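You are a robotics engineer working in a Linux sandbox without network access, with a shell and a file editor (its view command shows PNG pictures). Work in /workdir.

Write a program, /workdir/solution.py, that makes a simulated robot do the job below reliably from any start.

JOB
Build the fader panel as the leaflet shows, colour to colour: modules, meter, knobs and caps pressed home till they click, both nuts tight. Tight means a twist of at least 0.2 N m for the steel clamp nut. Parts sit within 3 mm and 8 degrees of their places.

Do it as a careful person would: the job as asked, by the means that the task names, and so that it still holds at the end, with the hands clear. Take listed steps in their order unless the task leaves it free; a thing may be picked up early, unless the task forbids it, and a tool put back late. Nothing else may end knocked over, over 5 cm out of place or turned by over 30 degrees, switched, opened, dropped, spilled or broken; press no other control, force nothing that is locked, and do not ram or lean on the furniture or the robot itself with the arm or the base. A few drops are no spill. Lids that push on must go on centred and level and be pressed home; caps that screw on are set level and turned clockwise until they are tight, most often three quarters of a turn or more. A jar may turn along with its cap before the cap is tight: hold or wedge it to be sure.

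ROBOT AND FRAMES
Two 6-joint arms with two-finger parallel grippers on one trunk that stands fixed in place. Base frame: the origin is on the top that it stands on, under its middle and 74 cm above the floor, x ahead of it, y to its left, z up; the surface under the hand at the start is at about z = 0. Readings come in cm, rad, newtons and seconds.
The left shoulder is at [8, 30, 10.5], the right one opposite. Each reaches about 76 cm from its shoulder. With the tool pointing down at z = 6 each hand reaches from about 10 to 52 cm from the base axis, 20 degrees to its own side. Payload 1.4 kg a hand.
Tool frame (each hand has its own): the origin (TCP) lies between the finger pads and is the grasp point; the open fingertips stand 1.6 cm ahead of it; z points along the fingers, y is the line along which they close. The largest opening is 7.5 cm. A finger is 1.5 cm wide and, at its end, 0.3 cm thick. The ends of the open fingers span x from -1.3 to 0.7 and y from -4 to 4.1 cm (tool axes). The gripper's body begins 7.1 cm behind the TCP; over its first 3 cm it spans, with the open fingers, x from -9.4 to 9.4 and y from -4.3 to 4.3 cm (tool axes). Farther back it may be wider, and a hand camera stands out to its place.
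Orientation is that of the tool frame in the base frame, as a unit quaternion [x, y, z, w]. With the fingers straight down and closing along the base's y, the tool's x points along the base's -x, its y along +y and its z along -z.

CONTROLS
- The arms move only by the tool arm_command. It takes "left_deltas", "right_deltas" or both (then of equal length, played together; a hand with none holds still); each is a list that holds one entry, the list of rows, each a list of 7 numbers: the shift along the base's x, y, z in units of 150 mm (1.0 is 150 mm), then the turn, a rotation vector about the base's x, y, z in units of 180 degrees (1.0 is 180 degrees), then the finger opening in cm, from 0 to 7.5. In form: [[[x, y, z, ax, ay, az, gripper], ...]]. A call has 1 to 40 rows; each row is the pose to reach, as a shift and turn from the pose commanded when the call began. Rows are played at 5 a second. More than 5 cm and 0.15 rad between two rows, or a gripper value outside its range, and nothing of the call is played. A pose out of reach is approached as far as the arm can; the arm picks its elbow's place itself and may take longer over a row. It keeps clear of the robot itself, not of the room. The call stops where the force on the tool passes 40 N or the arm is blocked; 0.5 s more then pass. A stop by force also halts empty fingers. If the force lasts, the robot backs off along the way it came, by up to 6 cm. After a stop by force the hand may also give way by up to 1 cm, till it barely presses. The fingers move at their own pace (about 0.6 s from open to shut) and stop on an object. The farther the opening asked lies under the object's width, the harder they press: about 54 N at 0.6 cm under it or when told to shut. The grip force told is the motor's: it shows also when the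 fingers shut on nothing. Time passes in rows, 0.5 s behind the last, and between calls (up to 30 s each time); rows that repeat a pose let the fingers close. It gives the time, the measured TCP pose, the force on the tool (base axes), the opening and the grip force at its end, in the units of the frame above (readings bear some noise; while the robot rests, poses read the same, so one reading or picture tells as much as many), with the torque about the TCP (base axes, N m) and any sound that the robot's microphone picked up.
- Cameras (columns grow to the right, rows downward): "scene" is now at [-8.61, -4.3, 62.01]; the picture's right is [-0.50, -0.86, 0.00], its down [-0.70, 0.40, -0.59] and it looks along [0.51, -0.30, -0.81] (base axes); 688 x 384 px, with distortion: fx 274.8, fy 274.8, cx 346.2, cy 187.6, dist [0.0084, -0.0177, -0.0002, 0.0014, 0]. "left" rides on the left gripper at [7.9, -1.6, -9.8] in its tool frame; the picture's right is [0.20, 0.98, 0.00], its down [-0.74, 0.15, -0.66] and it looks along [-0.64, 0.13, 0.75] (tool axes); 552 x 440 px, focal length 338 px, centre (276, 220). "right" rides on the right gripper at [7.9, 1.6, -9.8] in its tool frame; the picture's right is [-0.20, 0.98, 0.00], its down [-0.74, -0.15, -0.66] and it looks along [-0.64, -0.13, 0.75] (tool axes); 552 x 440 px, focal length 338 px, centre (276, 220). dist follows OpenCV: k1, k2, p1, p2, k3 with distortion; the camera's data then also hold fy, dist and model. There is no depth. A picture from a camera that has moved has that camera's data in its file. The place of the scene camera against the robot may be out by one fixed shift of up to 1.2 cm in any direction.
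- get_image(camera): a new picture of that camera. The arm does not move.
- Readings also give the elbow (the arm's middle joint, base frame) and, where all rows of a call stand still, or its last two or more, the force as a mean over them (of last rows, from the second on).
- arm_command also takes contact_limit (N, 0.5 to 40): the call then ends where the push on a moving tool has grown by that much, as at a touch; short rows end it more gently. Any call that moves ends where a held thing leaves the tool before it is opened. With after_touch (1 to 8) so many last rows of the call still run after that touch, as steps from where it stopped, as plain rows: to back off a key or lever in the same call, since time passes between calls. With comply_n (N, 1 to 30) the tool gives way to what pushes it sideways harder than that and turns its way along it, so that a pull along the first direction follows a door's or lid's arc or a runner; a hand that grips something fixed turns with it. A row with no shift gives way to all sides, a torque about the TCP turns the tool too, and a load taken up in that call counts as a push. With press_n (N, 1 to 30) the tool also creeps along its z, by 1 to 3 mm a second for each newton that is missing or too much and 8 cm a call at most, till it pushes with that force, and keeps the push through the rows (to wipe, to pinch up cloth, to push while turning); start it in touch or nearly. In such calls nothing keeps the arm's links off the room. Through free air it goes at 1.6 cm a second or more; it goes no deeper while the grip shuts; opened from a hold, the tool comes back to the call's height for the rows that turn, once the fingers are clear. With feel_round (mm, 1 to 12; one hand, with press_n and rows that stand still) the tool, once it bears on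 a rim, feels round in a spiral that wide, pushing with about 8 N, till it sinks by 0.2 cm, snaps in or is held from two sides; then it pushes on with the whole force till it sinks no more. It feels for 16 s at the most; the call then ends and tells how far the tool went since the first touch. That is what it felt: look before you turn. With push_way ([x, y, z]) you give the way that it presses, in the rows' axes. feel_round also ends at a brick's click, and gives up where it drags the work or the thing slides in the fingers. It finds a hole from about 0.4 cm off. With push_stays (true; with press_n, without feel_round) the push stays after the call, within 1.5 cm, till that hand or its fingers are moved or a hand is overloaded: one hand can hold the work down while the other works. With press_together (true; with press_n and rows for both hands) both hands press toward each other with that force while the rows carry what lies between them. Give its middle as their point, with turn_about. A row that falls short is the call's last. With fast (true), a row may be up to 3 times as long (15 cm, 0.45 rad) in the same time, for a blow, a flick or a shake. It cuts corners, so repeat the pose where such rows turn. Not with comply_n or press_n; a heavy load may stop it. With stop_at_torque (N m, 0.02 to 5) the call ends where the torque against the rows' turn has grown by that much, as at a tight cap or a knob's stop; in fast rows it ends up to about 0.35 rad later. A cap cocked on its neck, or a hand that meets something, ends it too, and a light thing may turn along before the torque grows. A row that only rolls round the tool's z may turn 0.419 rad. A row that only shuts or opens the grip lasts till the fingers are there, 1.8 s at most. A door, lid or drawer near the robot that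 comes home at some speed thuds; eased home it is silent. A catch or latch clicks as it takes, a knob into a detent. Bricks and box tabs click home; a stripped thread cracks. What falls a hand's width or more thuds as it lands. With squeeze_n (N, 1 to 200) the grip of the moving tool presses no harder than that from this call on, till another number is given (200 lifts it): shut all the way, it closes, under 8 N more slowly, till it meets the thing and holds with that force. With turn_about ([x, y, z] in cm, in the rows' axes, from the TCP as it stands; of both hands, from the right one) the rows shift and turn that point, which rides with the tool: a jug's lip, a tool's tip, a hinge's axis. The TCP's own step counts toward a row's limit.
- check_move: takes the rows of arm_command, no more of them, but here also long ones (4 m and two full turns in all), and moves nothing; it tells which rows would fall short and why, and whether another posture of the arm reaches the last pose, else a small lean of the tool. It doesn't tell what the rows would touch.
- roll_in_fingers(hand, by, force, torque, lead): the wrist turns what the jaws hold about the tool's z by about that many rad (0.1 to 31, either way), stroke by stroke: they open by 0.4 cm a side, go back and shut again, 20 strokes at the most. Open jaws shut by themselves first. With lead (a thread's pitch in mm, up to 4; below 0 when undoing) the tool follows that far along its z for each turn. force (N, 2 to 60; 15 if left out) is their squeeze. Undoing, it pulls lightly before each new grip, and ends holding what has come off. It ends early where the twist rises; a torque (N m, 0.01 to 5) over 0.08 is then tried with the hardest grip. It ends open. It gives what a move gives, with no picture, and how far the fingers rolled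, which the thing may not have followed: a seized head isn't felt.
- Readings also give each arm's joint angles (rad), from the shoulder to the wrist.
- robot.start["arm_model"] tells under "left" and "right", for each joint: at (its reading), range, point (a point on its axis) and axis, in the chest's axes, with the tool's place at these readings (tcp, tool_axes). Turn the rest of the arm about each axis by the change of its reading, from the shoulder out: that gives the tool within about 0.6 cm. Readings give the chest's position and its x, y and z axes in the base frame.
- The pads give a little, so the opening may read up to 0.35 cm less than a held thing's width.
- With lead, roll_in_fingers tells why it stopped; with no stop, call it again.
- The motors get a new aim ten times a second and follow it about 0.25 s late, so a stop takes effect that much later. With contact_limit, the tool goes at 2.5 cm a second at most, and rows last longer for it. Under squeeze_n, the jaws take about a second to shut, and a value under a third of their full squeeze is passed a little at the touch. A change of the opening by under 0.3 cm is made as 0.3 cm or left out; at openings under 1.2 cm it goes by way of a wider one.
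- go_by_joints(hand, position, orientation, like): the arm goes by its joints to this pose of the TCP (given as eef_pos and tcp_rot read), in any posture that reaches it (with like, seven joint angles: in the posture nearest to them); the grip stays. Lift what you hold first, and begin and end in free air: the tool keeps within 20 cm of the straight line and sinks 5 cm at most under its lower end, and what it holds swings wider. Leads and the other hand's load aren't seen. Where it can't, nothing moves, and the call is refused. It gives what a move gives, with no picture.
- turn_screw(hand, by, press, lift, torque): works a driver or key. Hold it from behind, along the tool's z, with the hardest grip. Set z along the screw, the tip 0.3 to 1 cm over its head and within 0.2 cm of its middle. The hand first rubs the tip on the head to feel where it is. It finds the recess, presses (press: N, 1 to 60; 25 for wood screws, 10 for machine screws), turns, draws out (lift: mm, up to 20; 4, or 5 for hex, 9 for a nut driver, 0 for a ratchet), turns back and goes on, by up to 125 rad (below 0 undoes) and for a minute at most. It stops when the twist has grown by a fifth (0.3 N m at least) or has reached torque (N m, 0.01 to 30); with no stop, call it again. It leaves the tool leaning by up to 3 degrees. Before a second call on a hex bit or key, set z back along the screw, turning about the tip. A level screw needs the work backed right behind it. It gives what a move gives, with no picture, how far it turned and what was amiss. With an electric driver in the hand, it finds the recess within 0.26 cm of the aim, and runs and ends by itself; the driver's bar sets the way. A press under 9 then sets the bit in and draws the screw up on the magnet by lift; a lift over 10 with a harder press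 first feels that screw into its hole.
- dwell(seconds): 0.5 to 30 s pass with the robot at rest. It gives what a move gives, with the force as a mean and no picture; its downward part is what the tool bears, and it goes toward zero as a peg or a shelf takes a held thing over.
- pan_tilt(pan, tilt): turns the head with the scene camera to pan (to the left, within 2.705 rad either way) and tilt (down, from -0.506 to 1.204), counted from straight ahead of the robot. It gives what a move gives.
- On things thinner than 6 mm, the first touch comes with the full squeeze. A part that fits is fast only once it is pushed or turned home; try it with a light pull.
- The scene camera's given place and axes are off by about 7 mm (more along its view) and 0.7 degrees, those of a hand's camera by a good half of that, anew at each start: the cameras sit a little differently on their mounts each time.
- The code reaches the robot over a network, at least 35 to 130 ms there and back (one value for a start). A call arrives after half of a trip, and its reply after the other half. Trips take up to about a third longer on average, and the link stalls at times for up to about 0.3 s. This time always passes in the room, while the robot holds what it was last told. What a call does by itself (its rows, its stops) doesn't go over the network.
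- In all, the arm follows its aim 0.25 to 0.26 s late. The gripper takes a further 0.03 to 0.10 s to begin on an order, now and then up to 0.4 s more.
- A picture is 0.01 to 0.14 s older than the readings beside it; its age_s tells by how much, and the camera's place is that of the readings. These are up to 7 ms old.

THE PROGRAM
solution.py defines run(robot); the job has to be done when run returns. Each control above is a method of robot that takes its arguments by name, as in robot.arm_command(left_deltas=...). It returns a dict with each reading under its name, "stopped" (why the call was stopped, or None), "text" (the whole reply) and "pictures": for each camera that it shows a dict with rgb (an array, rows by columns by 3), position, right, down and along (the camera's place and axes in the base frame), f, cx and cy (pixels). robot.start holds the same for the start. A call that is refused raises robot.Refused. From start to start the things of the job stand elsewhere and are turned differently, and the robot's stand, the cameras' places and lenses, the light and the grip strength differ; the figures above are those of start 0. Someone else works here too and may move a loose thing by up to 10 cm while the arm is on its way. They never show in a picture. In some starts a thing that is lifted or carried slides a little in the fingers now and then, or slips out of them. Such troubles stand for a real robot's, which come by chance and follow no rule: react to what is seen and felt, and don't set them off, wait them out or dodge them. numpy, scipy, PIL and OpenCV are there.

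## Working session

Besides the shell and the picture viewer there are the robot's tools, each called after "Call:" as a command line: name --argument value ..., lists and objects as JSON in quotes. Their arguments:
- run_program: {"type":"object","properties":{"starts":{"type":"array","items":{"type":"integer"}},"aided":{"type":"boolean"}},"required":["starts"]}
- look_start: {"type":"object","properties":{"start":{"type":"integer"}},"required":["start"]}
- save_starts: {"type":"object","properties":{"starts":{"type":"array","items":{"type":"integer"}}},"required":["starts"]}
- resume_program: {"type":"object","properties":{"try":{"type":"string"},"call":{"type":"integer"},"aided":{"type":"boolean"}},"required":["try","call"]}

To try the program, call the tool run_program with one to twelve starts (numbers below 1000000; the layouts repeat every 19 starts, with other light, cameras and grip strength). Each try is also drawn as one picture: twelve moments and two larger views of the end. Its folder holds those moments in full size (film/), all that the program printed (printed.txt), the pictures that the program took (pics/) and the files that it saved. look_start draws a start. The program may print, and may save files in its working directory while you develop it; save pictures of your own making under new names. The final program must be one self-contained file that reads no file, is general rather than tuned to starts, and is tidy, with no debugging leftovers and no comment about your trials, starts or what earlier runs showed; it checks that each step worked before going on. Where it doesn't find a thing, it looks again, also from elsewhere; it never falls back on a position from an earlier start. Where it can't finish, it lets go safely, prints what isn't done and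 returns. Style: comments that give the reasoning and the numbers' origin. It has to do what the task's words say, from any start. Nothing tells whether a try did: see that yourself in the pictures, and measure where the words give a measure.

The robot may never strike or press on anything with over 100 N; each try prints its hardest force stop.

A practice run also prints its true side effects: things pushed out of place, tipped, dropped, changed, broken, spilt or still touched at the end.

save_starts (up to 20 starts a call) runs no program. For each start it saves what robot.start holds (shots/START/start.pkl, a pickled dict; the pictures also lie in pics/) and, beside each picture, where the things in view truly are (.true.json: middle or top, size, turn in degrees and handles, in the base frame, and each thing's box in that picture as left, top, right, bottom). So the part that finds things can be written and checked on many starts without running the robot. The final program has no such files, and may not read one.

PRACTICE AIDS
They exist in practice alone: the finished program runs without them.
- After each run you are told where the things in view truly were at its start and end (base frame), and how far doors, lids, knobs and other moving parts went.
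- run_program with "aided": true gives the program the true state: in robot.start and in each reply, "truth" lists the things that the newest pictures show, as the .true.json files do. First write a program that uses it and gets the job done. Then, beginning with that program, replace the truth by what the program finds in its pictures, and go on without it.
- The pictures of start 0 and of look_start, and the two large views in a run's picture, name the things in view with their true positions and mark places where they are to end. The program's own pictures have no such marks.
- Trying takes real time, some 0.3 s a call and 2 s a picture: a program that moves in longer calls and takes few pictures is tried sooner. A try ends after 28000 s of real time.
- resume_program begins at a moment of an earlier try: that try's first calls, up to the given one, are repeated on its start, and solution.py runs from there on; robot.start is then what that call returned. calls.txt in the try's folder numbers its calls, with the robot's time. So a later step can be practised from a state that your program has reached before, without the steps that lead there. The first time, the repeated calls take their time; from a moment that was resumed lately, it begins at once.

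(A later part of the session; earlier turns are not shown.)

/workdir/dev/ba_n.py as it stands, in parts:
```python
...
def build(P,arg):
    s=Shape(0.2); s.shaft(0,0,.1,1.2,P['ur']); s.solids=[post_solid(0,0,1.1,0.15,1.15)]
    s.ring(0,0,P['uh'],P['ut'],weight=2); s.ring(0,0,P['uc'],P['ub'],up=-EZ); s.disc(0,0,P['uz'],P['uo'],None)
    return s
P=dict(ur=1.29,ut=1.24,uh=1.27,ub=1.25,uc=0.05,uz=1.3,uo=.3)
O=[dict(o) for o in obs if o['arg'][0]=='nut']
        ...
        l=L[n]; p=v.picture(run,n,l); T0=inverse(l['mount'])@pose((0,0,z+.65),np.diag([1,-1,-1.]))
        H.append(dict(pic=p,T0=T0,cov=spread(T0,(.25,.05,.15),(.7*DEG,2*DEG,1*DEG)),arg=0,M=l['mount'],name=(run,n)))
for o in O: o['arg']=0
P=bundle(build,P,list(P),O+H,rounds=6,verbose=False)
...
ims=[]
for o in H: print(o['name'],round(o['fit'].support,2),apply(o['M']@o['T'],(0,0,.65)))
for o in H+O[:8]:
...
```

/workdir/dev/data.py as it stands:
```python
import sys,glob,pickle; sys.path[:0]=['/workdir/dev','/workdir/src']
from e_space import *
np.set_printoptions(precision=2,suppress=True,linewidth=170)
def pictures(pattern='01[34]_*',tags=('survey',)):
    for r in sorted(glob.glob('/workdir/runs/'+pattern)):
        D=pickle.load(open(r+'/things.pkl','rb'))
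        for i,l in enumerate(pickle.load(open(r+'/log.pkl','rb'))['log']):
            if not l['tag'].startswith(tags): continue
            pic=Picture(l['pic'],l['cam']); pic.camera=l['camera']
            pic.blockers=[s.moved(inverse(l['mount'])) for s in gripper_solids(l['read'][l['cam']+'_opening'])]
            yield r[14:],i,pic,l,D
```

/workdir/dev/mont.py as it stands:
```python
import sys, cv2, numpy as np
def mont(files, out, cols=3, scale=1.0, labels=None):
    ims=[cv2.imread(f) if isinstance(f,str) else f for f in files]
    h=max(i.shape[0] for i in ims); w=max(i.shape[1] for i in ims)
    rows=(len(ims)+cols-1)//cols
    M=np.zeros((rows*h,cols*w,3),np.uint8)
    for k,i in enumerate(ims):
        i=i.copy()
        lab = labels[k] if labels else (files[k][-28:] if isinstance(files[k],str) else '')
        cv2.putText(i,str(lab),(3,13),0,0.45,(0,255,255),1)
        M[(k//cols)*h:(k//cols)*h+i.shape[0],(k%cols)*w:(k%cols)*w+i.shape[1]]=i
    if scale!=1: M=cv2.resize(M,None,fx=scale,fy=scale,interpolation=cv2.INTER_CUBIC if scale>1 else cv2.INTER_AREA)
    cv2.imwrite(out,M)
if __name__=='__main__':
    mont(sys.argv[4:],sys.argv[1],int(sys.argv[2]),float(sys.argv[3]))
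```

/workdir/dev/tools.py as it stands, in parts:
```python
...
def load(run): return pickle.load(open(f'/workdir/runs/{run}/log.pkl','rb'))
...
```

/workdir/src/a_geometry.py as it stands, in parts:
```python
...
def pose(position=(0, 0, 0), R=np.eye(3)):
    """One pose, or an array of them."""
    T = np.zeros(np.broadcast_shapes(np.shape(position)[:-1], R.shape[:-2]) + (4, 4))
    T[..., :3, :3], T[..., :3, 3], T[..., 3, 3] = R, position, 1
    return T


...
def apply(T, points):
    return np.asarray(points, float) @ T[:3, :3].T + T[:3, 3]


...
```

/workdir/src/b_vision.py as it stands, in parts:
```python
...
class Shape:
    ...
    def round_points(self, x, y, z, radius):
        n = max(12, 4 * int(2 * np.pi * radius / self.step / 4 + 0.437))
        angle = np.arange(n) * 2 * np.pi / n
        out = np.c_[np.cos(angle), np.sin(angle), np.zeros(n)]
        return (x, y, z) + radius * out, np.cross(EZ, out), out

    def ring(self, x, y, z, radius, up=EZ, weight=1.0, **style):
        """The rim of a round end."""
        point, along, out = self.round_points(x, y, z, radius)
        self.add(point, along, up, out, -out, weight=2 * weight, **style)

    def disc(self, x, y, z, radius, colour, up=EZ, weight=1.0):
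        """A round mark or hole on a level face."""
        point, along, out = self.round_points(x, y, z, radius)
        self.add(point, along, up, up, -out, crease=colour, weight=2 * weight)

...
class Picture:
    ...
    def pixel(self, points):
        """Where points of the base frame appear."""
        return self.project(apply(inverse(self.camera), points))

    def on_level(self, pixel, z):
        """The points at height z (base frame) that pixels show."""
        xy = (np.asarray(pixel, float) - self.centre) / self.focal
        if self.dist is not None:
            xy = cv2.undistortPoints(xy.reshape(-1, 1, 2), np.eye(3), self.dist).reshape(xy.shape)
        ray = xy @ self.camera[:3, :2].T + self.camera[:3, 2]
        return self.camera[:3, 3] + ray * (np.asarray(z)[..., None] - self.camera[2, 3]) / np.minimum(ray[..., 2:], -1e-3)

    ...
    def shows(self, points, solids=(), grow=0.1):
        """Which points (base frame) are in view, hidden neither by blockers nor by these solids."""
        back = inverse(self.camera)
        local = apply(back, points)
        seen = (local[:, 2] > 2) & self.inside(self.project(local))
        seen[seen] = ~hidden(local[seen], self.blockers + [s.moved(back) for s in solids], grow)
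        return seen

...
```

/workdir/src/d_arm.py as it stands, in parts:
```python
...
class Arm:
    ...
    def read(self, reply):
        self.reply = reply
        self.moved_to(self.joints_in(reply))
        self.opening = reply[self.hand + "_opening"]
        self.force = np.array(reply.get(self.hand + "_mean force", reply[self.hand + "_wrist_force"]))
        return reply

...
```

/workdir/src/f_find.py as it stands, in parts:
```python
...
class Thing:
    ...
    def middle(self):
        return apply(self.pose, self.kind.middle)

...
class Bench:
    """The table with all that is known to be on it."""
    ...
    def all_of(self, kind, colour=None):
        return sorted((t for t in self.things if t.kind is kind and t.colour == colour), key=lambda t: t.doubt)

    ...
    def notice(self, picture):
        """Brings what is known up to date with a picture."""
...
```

View /workdir/view/a.png

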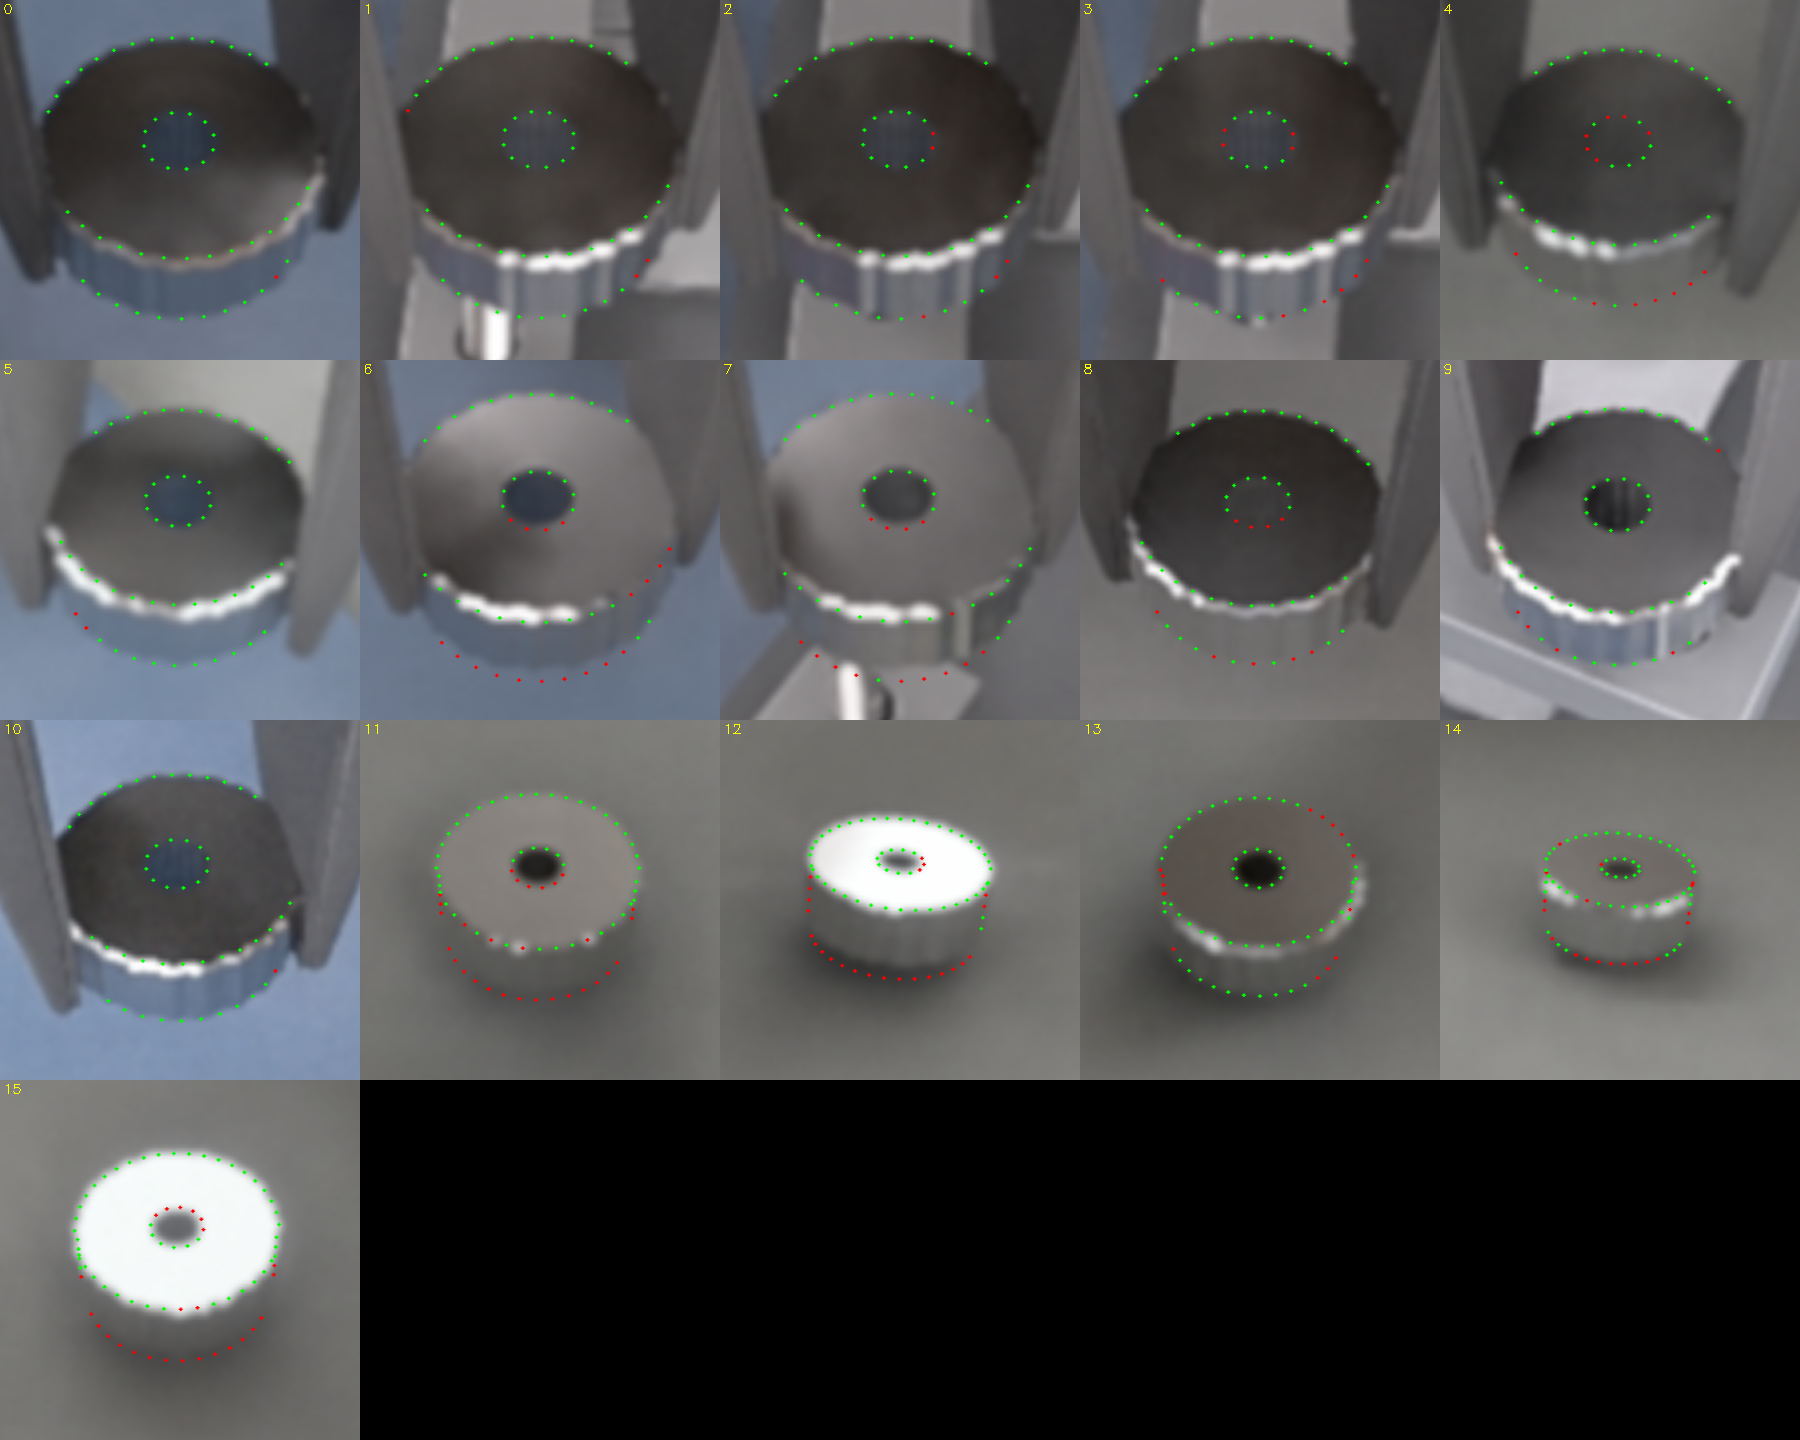

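```bash
cd /workdir/dev; python3 - <<'EOF'
import re
s=open('ba_n.py').read()
s=s.replace("""    s.ring(0,0,P['uh'],P['ut'],weight=2); s.ring(0,0,P['uc'],P['ub'],up=-EZ); s.disc(0,0,P['uz'],P['uo'],None)""",
"""    s.ring(0,0,1.3,P['ut'],weight=2,crease='dark'); s.ring(0,0,P['uc'],P['ur'],up=-EZ,weight=.5); s.disc(0,0,P['uz'],P['uo'],None)
    point,along,out=s.round_points(0,0,P['uh'],P['ur']); s.add(point,along,out,out,-EZ,crease='dark',weight=2)""")
s=s.replace("P=dict(ur=1.29,ut=1.24,uh=1.27,ub=1.25,uc=0.05,uz=1.3,uo=.3)","P=dict(ur=1.28,ut=1.22,uh=1.18,uc=0.1,uz=1.3,uo=.3)").replace("(.7*DEG,2*DEG,1*DEG)","(.7*DEG,4*DEG,1*DEG)")
s=s.replace("apply(o['M']@o['T'],(0,0,.65)))","apply(o['M']@o['T'],(0,0,.65)),(o['M']@o['T'])[:2,2]/DEG)")
open('ba_n.py','w').write(s)
EOF
python3 ba_n.py
```

```text
ur=1.255, ut=1.220, uh=1.146, uc=0.361, uz=1.288, uo=0.318
5 support [0.62 0.57 0.75 0.72 0.6 ] 
 err mean [ 0.03  -0.014 -0.046] sd [0.112 0.163 0.06 ]
('015_start6', 259) 0.91 [ 0.194 -0.006  0.856] [-0.042  0.102]
('015_start6', 261) 0.88 [ 0.201 -0.013  0.843] [-0.454  0.148]
('015_start6', 267) 0.9 [ 0.225 -0.002  0.808] [-0.936  0.021]
('015_start6', 272) 0.88 [ 0.201 -0.013  0.835] [-0.784  0.133]
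('015_start6', 293) 0.81 [-0.095 -0.021  0.954] [-0.737  0.145]
('015_start6', 295) 0.9 [-0.109 -0.007  0.966] [-0.932  0.058]
('015_start6', 307) 0.84 [ 0.257 -0.008  1.102] [-1.874  0.218]
('015_start6', 309) 0.84 [ 0.283 -0.002  1.076] [-2.449  0.053]
('015_start1', 271) 0.88 [ 0.125 -0.019  1.061] [-0.092 -0.271]
('015_start1', 273) 0.93 [ 0.267 -0.01   1.051] [ 1.861 -0.193]
('015_start1', 298) 0.89 [-0.108 -0.003  0.966] [0.236 0.054]
```

View /workdir/view/a.png

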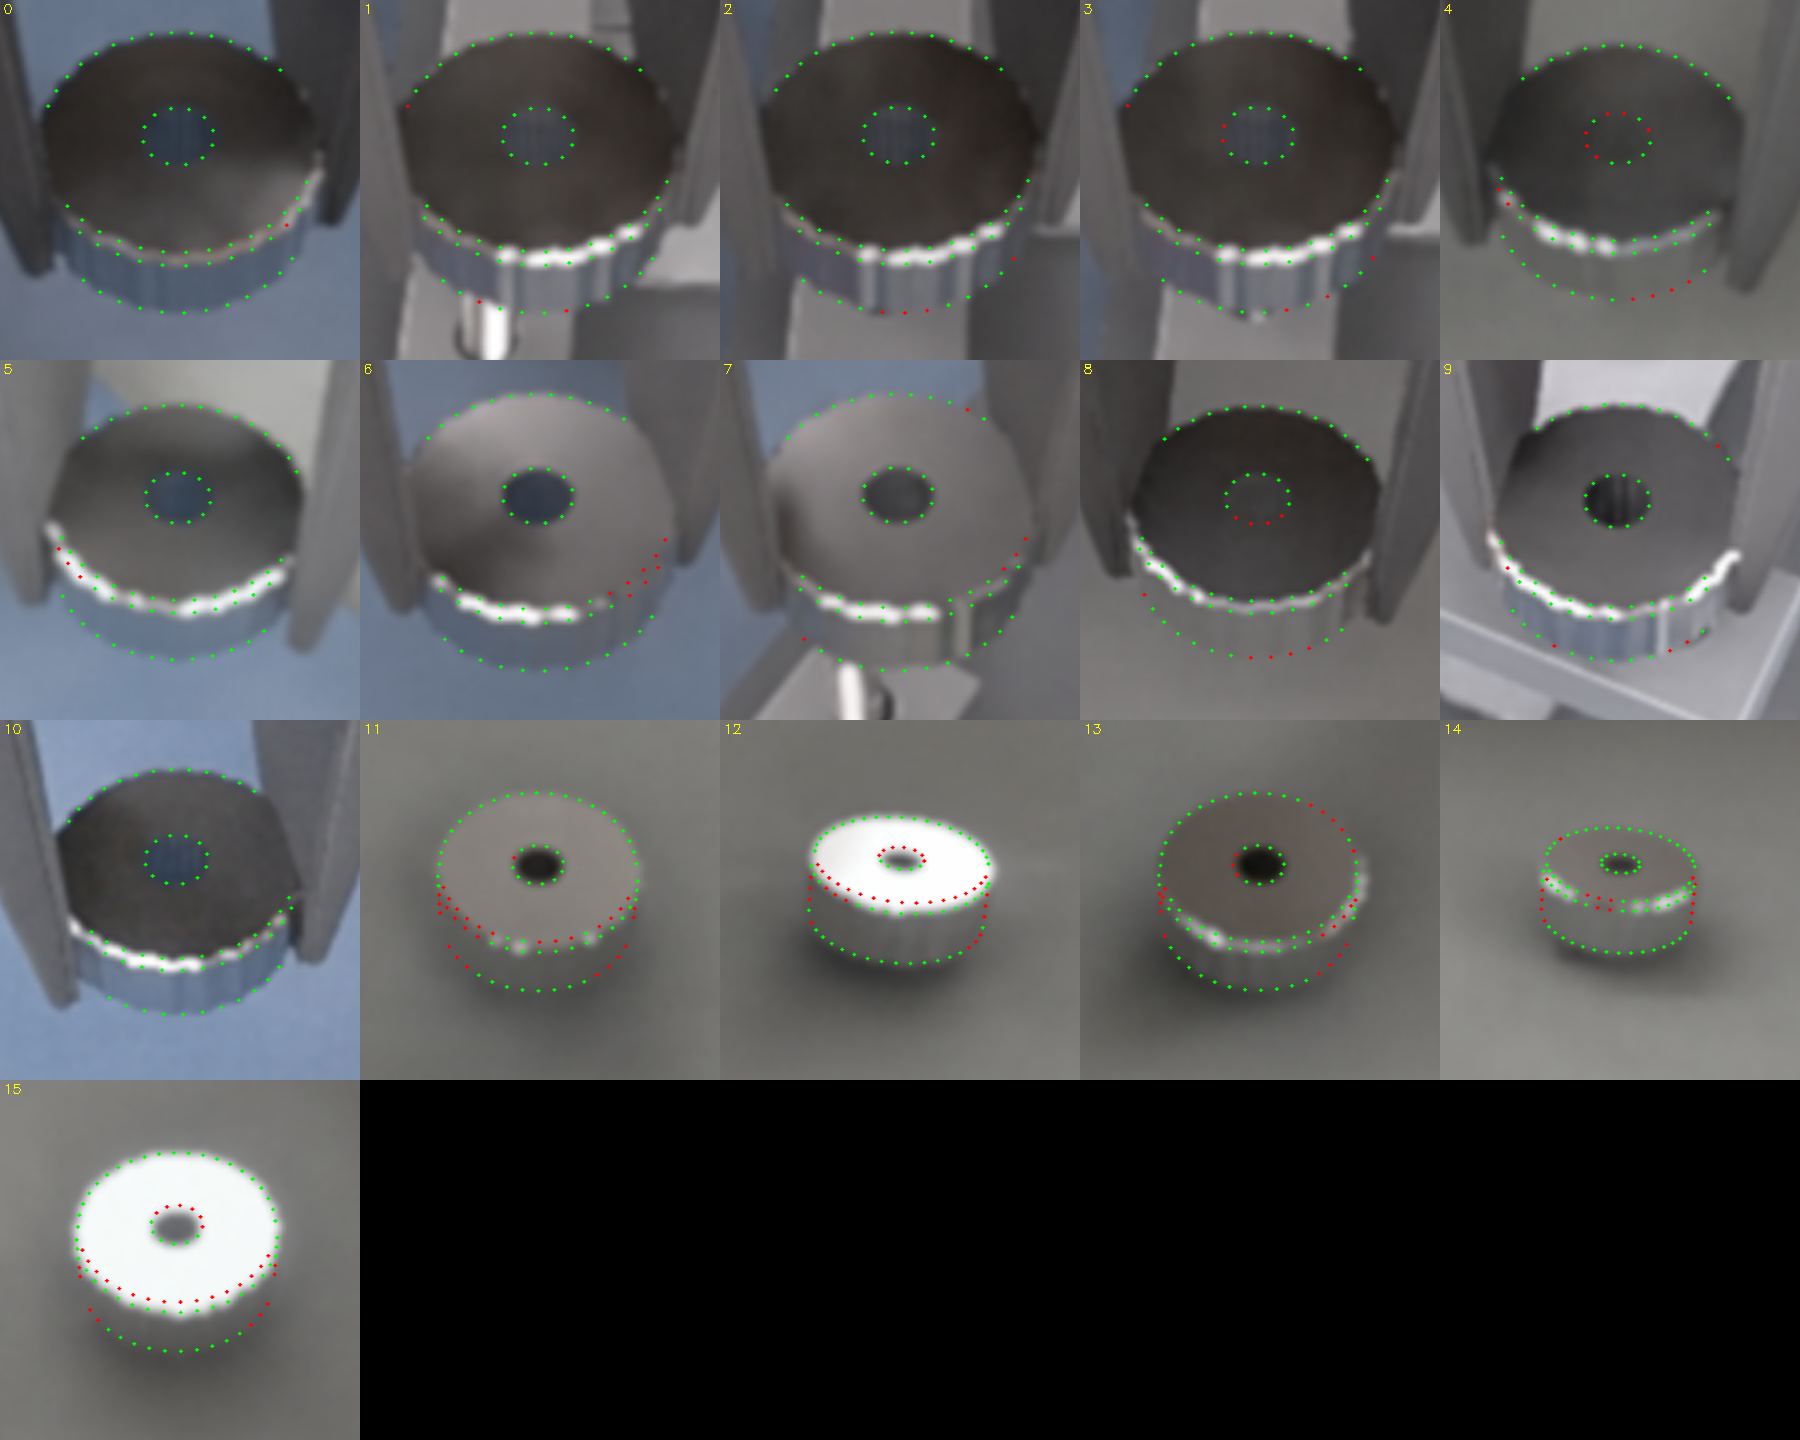

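```bash
cd /workdir; python3 - <<'EOF'
import json,glob,pickle
for s in range(19):
    seen={}
    for f in glob.glob(f'/workdir/shots/{s}/pics/*.true.json'):
        d=json.load(open(f))
        for t in (d if isinstance(d,list) else d['things']):
            if 'nut' in t['name']: seen[tuple(t['centre'])]=(t['tilt'],t['foot_top_z'])
    print(s,seen)
for r in sorted(glob.glob('/workdir/runs/01[34]_*')):
    for i,l in enumerate(pickle.load(open(r+'/log.pkl','rb'))['log']):
        if l['tag'].startswith('close') and 'nut' in l['thing']['name']: print(r,i,l['thing'])
EOF
```

```text
0 {}
1 {}
2 {}
3 {}
4 {}
5 {}
6 {(37.5, 33.8, 0.7): (0, [0.0, 1.3])}
7 {}
8 {}
9 {}
10 {}
11 {}
12 {}
13 {}
14 {}
15 {}
16 {}
17 {}
18 {}
/workdir/runs/014_start6 28 {'name': 'steel clamp nut', 'centre': [37.5, 33.8, 0.7], 'size': [2.6, 2.6, 1.3], 'yaw': 110.0, 'tilt': 0, 'foot_top_z': [0.0, 1.3]}
/workdir/runs/014_start6 29 {'name': 'steel clamp nut', 'centre': [37.5, 33.8, 0.7], 'size': [2.6, 2.6, 1.3], 'yaw': 110.0, 'tilt': 0, 'foot_top_z': [0.0, 1.3]}
/workdir/runs/014_start6 30 {'name': 'steel clamp nut', 'centre': [37.5, 33.8, 0.7], 'size': [2.6, 2.6, 1.3], 'yaw': 110.0, 'tilt': 0, 'foot_top_z': [0.0, 1.3]}
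/workdir/runs/014_start6 31 {'name': 'steel clamp nut', 'centre': [37.5, 33.8, 0.7], 'size': [2.6, 2.6, 1.3], 'yaw': 110.0, 'tilt': 0, 'foot_top_z': [0.0, 1.3]}
/workdir/runs/014_start6 32 {'name': 'steel clamp nut', 'centre': [37.5, 33.8, 0.7], 'size': [2.6, 2.6, 1.3], 'yaw': 110.0, 'tilt': 0, 'foot_top_z': [0.0, 1.3]}
```

```bash
cd /workdir; python3 - <<'EOF'
import sys; sys.path[:0]=['/workdir/dev','/workdir/src']
from data import *
from i_job import *
from mont import mont
import json
for f in glob.glob('/workdir/shots/0/pics/*.true.json')+glob.glob('/workdir/start0/pics/*.json'): print(f)
ims=[]
for run,i,pic,l,D in pictures('014_start0',('survey','cal','close')):
    if i<3: print(type(D), D.keys() if isinstance(D,dict) else len(D))
    break
print(D)
EOF
python3 dev/t_notice.py 2>&1 | head -0; cat dev/t_notice.py
```

```text
/workdir/shots/0/pics/000_scene.true.json
/workdir/shots/0/pics/000_right.true.json
/workdir/shots/0/pics/000_left.true.json
/workdir/start0/pics/000_left.json
/workdir/start0/pics/000_scene.json
/workdir/start0/pics/000_right.json
from data import *
from f_find import *
last=None;tt=[]
def report(B,D,r):
    print('==',r,len(B.things),'leads',[(np.round(p[:2]).tolist(),getattr(c,'name',c)) for p,c in B.leads if not any(t.colour==c and np.linalg.norm(t.middle[:2]-p[:2])<4 for t in B.things)],'time',np.round(np.percentile(tt,[50,100]),2))
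    left=list(B.things)
    for t in D['things']:
        if any(w in t['name'] for w in('frame','board','leaflet')): continue
        m=[x for x in left if np.linalg.norm(x.middle-t['centre'])<1.2 and x.kind.name.split()[-1]==t['name'].split()[-1]]
        if not m: print('  MISSED',t['name'],t['centre'],t['tilt']); continue
        x=m[0]; left.remove(x); tilt=np.degrees(np.arccos(np.clip(x.pose[2,2],-1,1)))
        if abs(tilt-t['tilt'])>12 or x.doubt>.33: print('  odd',x,x.middle,round(tilt),t['tilt'],round(x.doubt,2),x.sure)
    for x in left: print('  extra',x,x.middle,round(np.degrees(np.arccos(np.clip(x.pose[2,2],-1,1)))),round(x.doubt,2),x.sure)
for r,i,pic,l,D in pictures(sys.argv[1] if len(sys.argv)>1 else '01[34]_*',tags=('survey','blank')):
    if r!=last:
        if last: report(B,D0,last)
        B=Bench(D['W']); last=r; D0=D; tt=[]
    t0=time.time(); B.notice(pic); tt.append(time.time()-t0)
report(B,D,r)Traceback (most recent call last):
  File "<stdin>", line 8, in <module>
  File "/workdir/dev/data.py", line 9, in pictures
    pic=Picture(l['pic'],l['cam']); pic.camera=l['camera']
                                               ~^^^^^^^^^^
KeyError: 'camera'
```

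```bash
cd /workdir; python3 - <<'EOF'
import sys; sys.path[:0]=['/workdir/dev','/workdir/src']
from data import *
from i_job import *
from mont import mont
ims=[];B=None;pics=[]
for run,i,pic,l,D in pictures('014_start0',('survey','close')):
    B=B or Bench(D['W']); pics.append(pic)
    if l['tag'].startswith('survey'): B.notice(pic)
nuts=B.all_of(NUT); print([(t.middle,t.pose[2,2],t.doubt) for t in nuts])
for t in nuts:
  for p in pics:
    if p.shows(t.middle[None]).all() and np.linalg.norm(p.camera[:3,3]-t.middle)<36:
        u,v=p.pixel(t.middle).astype(int); im=cv2.copyMakeBorder(p.rgb[...,::-1],40,40,40,40,0)[v+10:v+70,u+10:u+70]
        ims.append(cv2.rotate(cv2.resize(im,None,fx=6,fy=6,interpolation=cv2.INTER_CUBIC),cv2.ROTATE_180))
mont(ims[:10],'/workdir/view/a.png',5,1,list(range(len(ims[:10]))))
EOF
```

```text
[(array([ 42.15, -38.52,   1.62]), np.float64(0.9999497628177446), 0.16054979836039593)]
```

View /workdir/view/a.png

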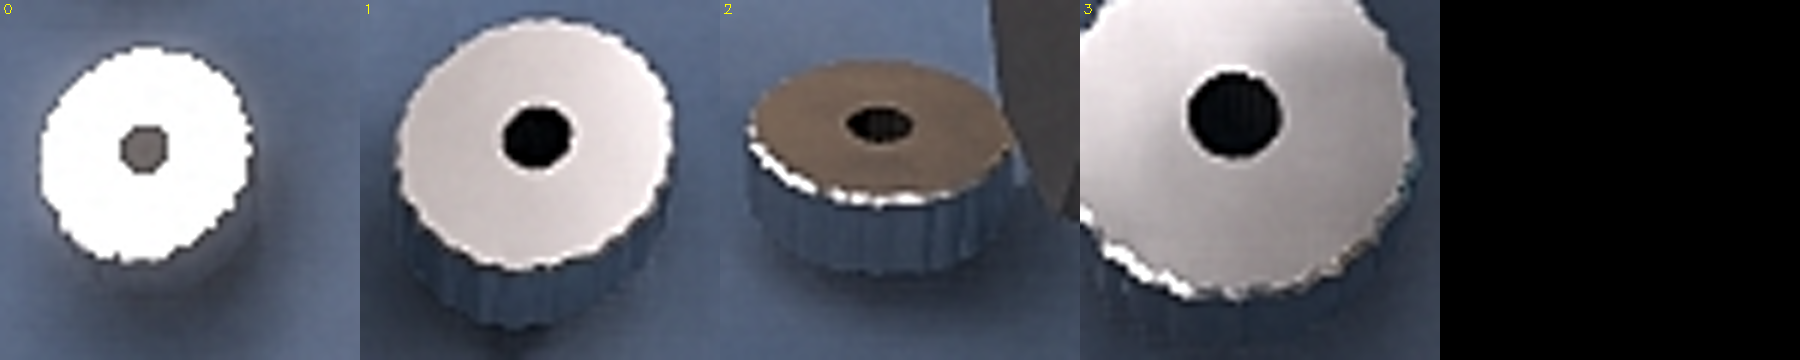

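```bash
cd /workdir; python3 - <<'EOF'
import sys; sys.path[:0]=['/workdir/dev','/workdir/src']
from data import *
from i_job import *
from mont import mont
ims=[]
for run,i,pic,l,D in pictures('014_start0',('survey',)):
    im=pic.rgb[...,::-1]; im=np.clip((im/max(120,np.percentile(im,99)))**.7*255,0,255).astype(np.uint8); ims.append(cv2.rotate(im,cv2.ROTATE_180))
print(len(ims), D['W'][:3,3])
mont(ims[:12],'/workdir/view/a.png',4,0.85,list(range(12)))
EOF
```

```text
17 [ 30.  -13.5   0. ]
```

View /workdir/view/a.png

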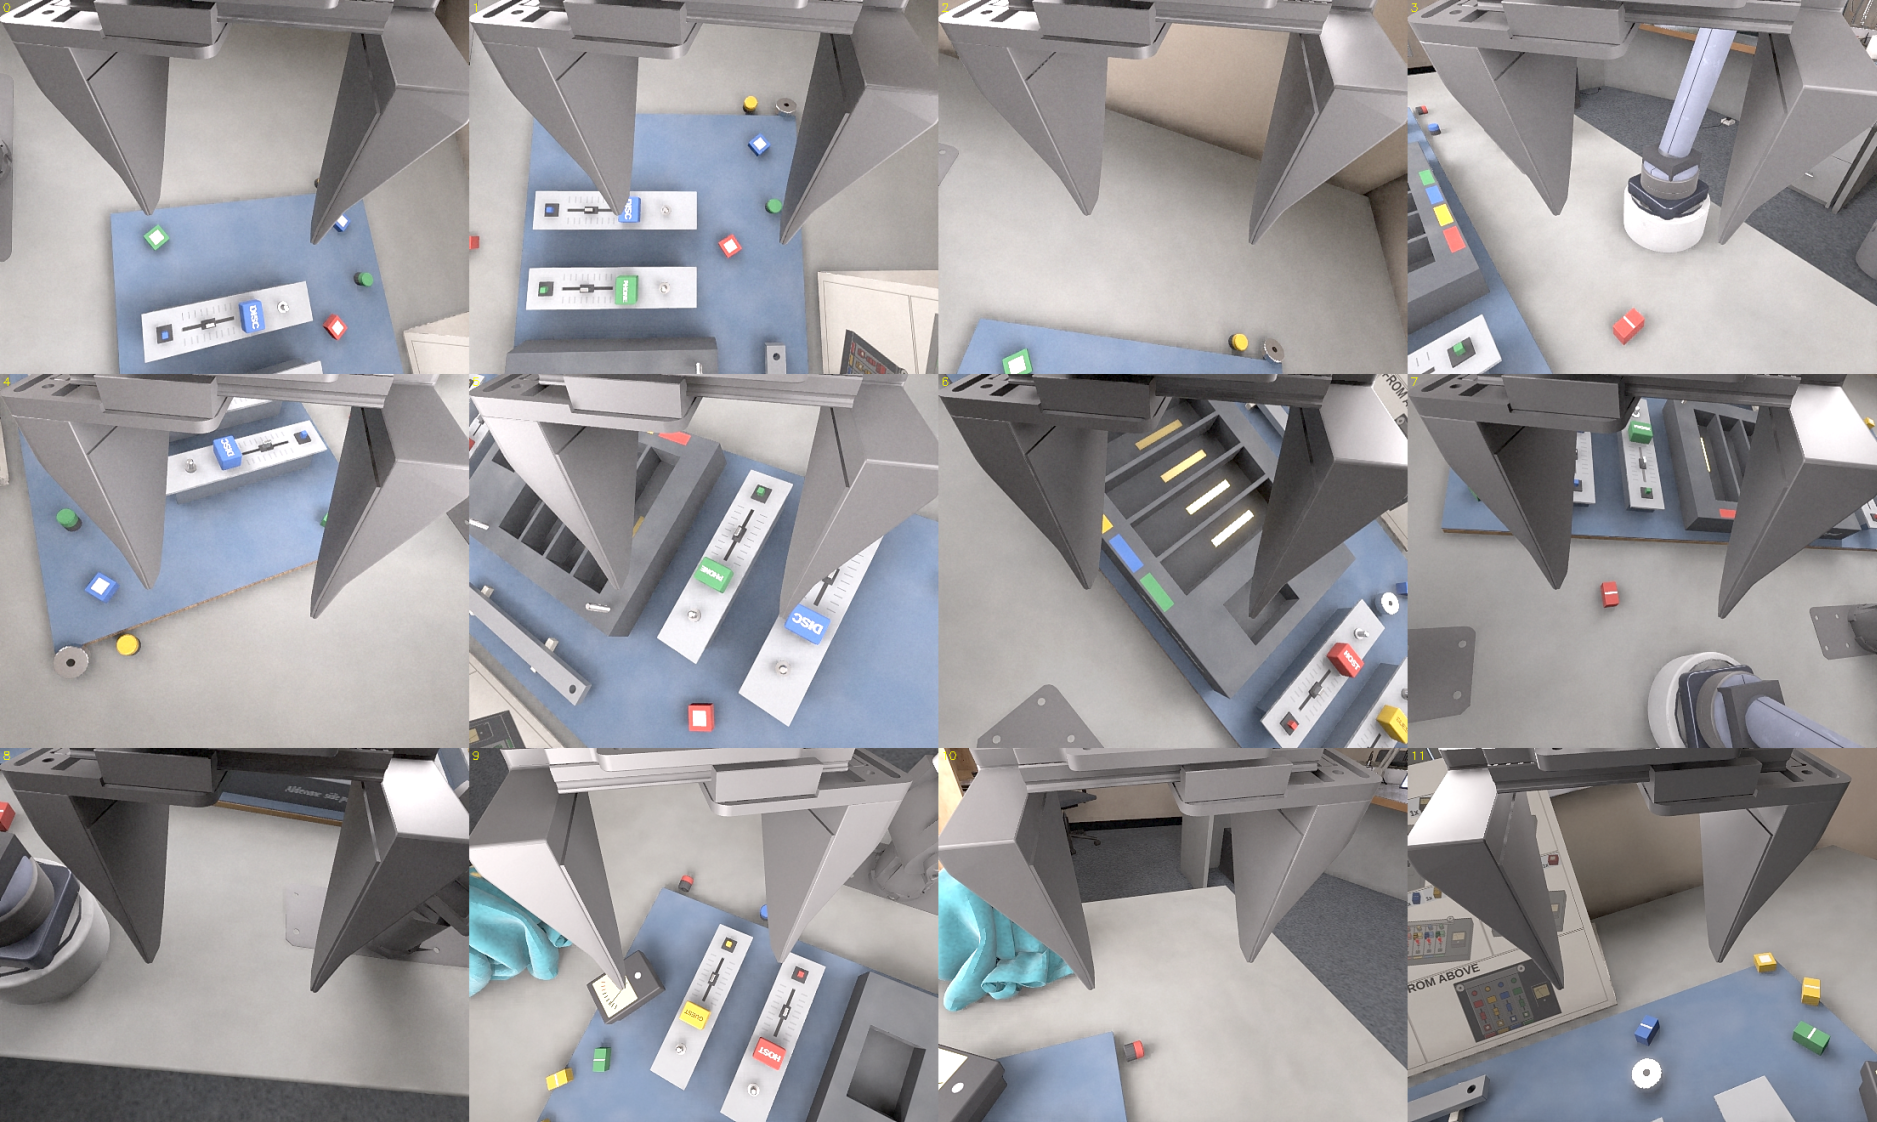

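```bash
cd /workdir; python3 - <<'EOF'
import sys; sys.path[:0]=['/workdir/dev','/workdir/src']
from data import *
from i_job import *
from mont import mont
ims=[];pics=[p for _,_,p,_,_ in pictures('014_start0',('survey','close'))]
p=pics[4]; pt=p.on_level(np.array([551-(71/0.85),439-((662-374)/0.85)]),1.3); print(pt)
for p in pics:
    if p.shows(pt[None]).all():
        u,v=p.pixel(pt).astype(int); im=cv2.copyMakeBorder(p.rgb[...,::-1],40,40,40,40,0)[v+5:v+75,u+5:u+75]
        im=np.clip((im/max(120,np.percentile(im,99)))**.7*255,0,255).astype(np.uint8)
        ims.append(cv2.rotate(cv2.resize(im,None,fx=6,fy=6,interpolation=cv2.INTER_CUBIC),cv2.ROTATE_180))
mont(ims[:8],'/workdir/view/a.png',4,1,list(range(len(ims[:8]))))
EOF
```

```text
[49.06 24.73  1.3 ]
```

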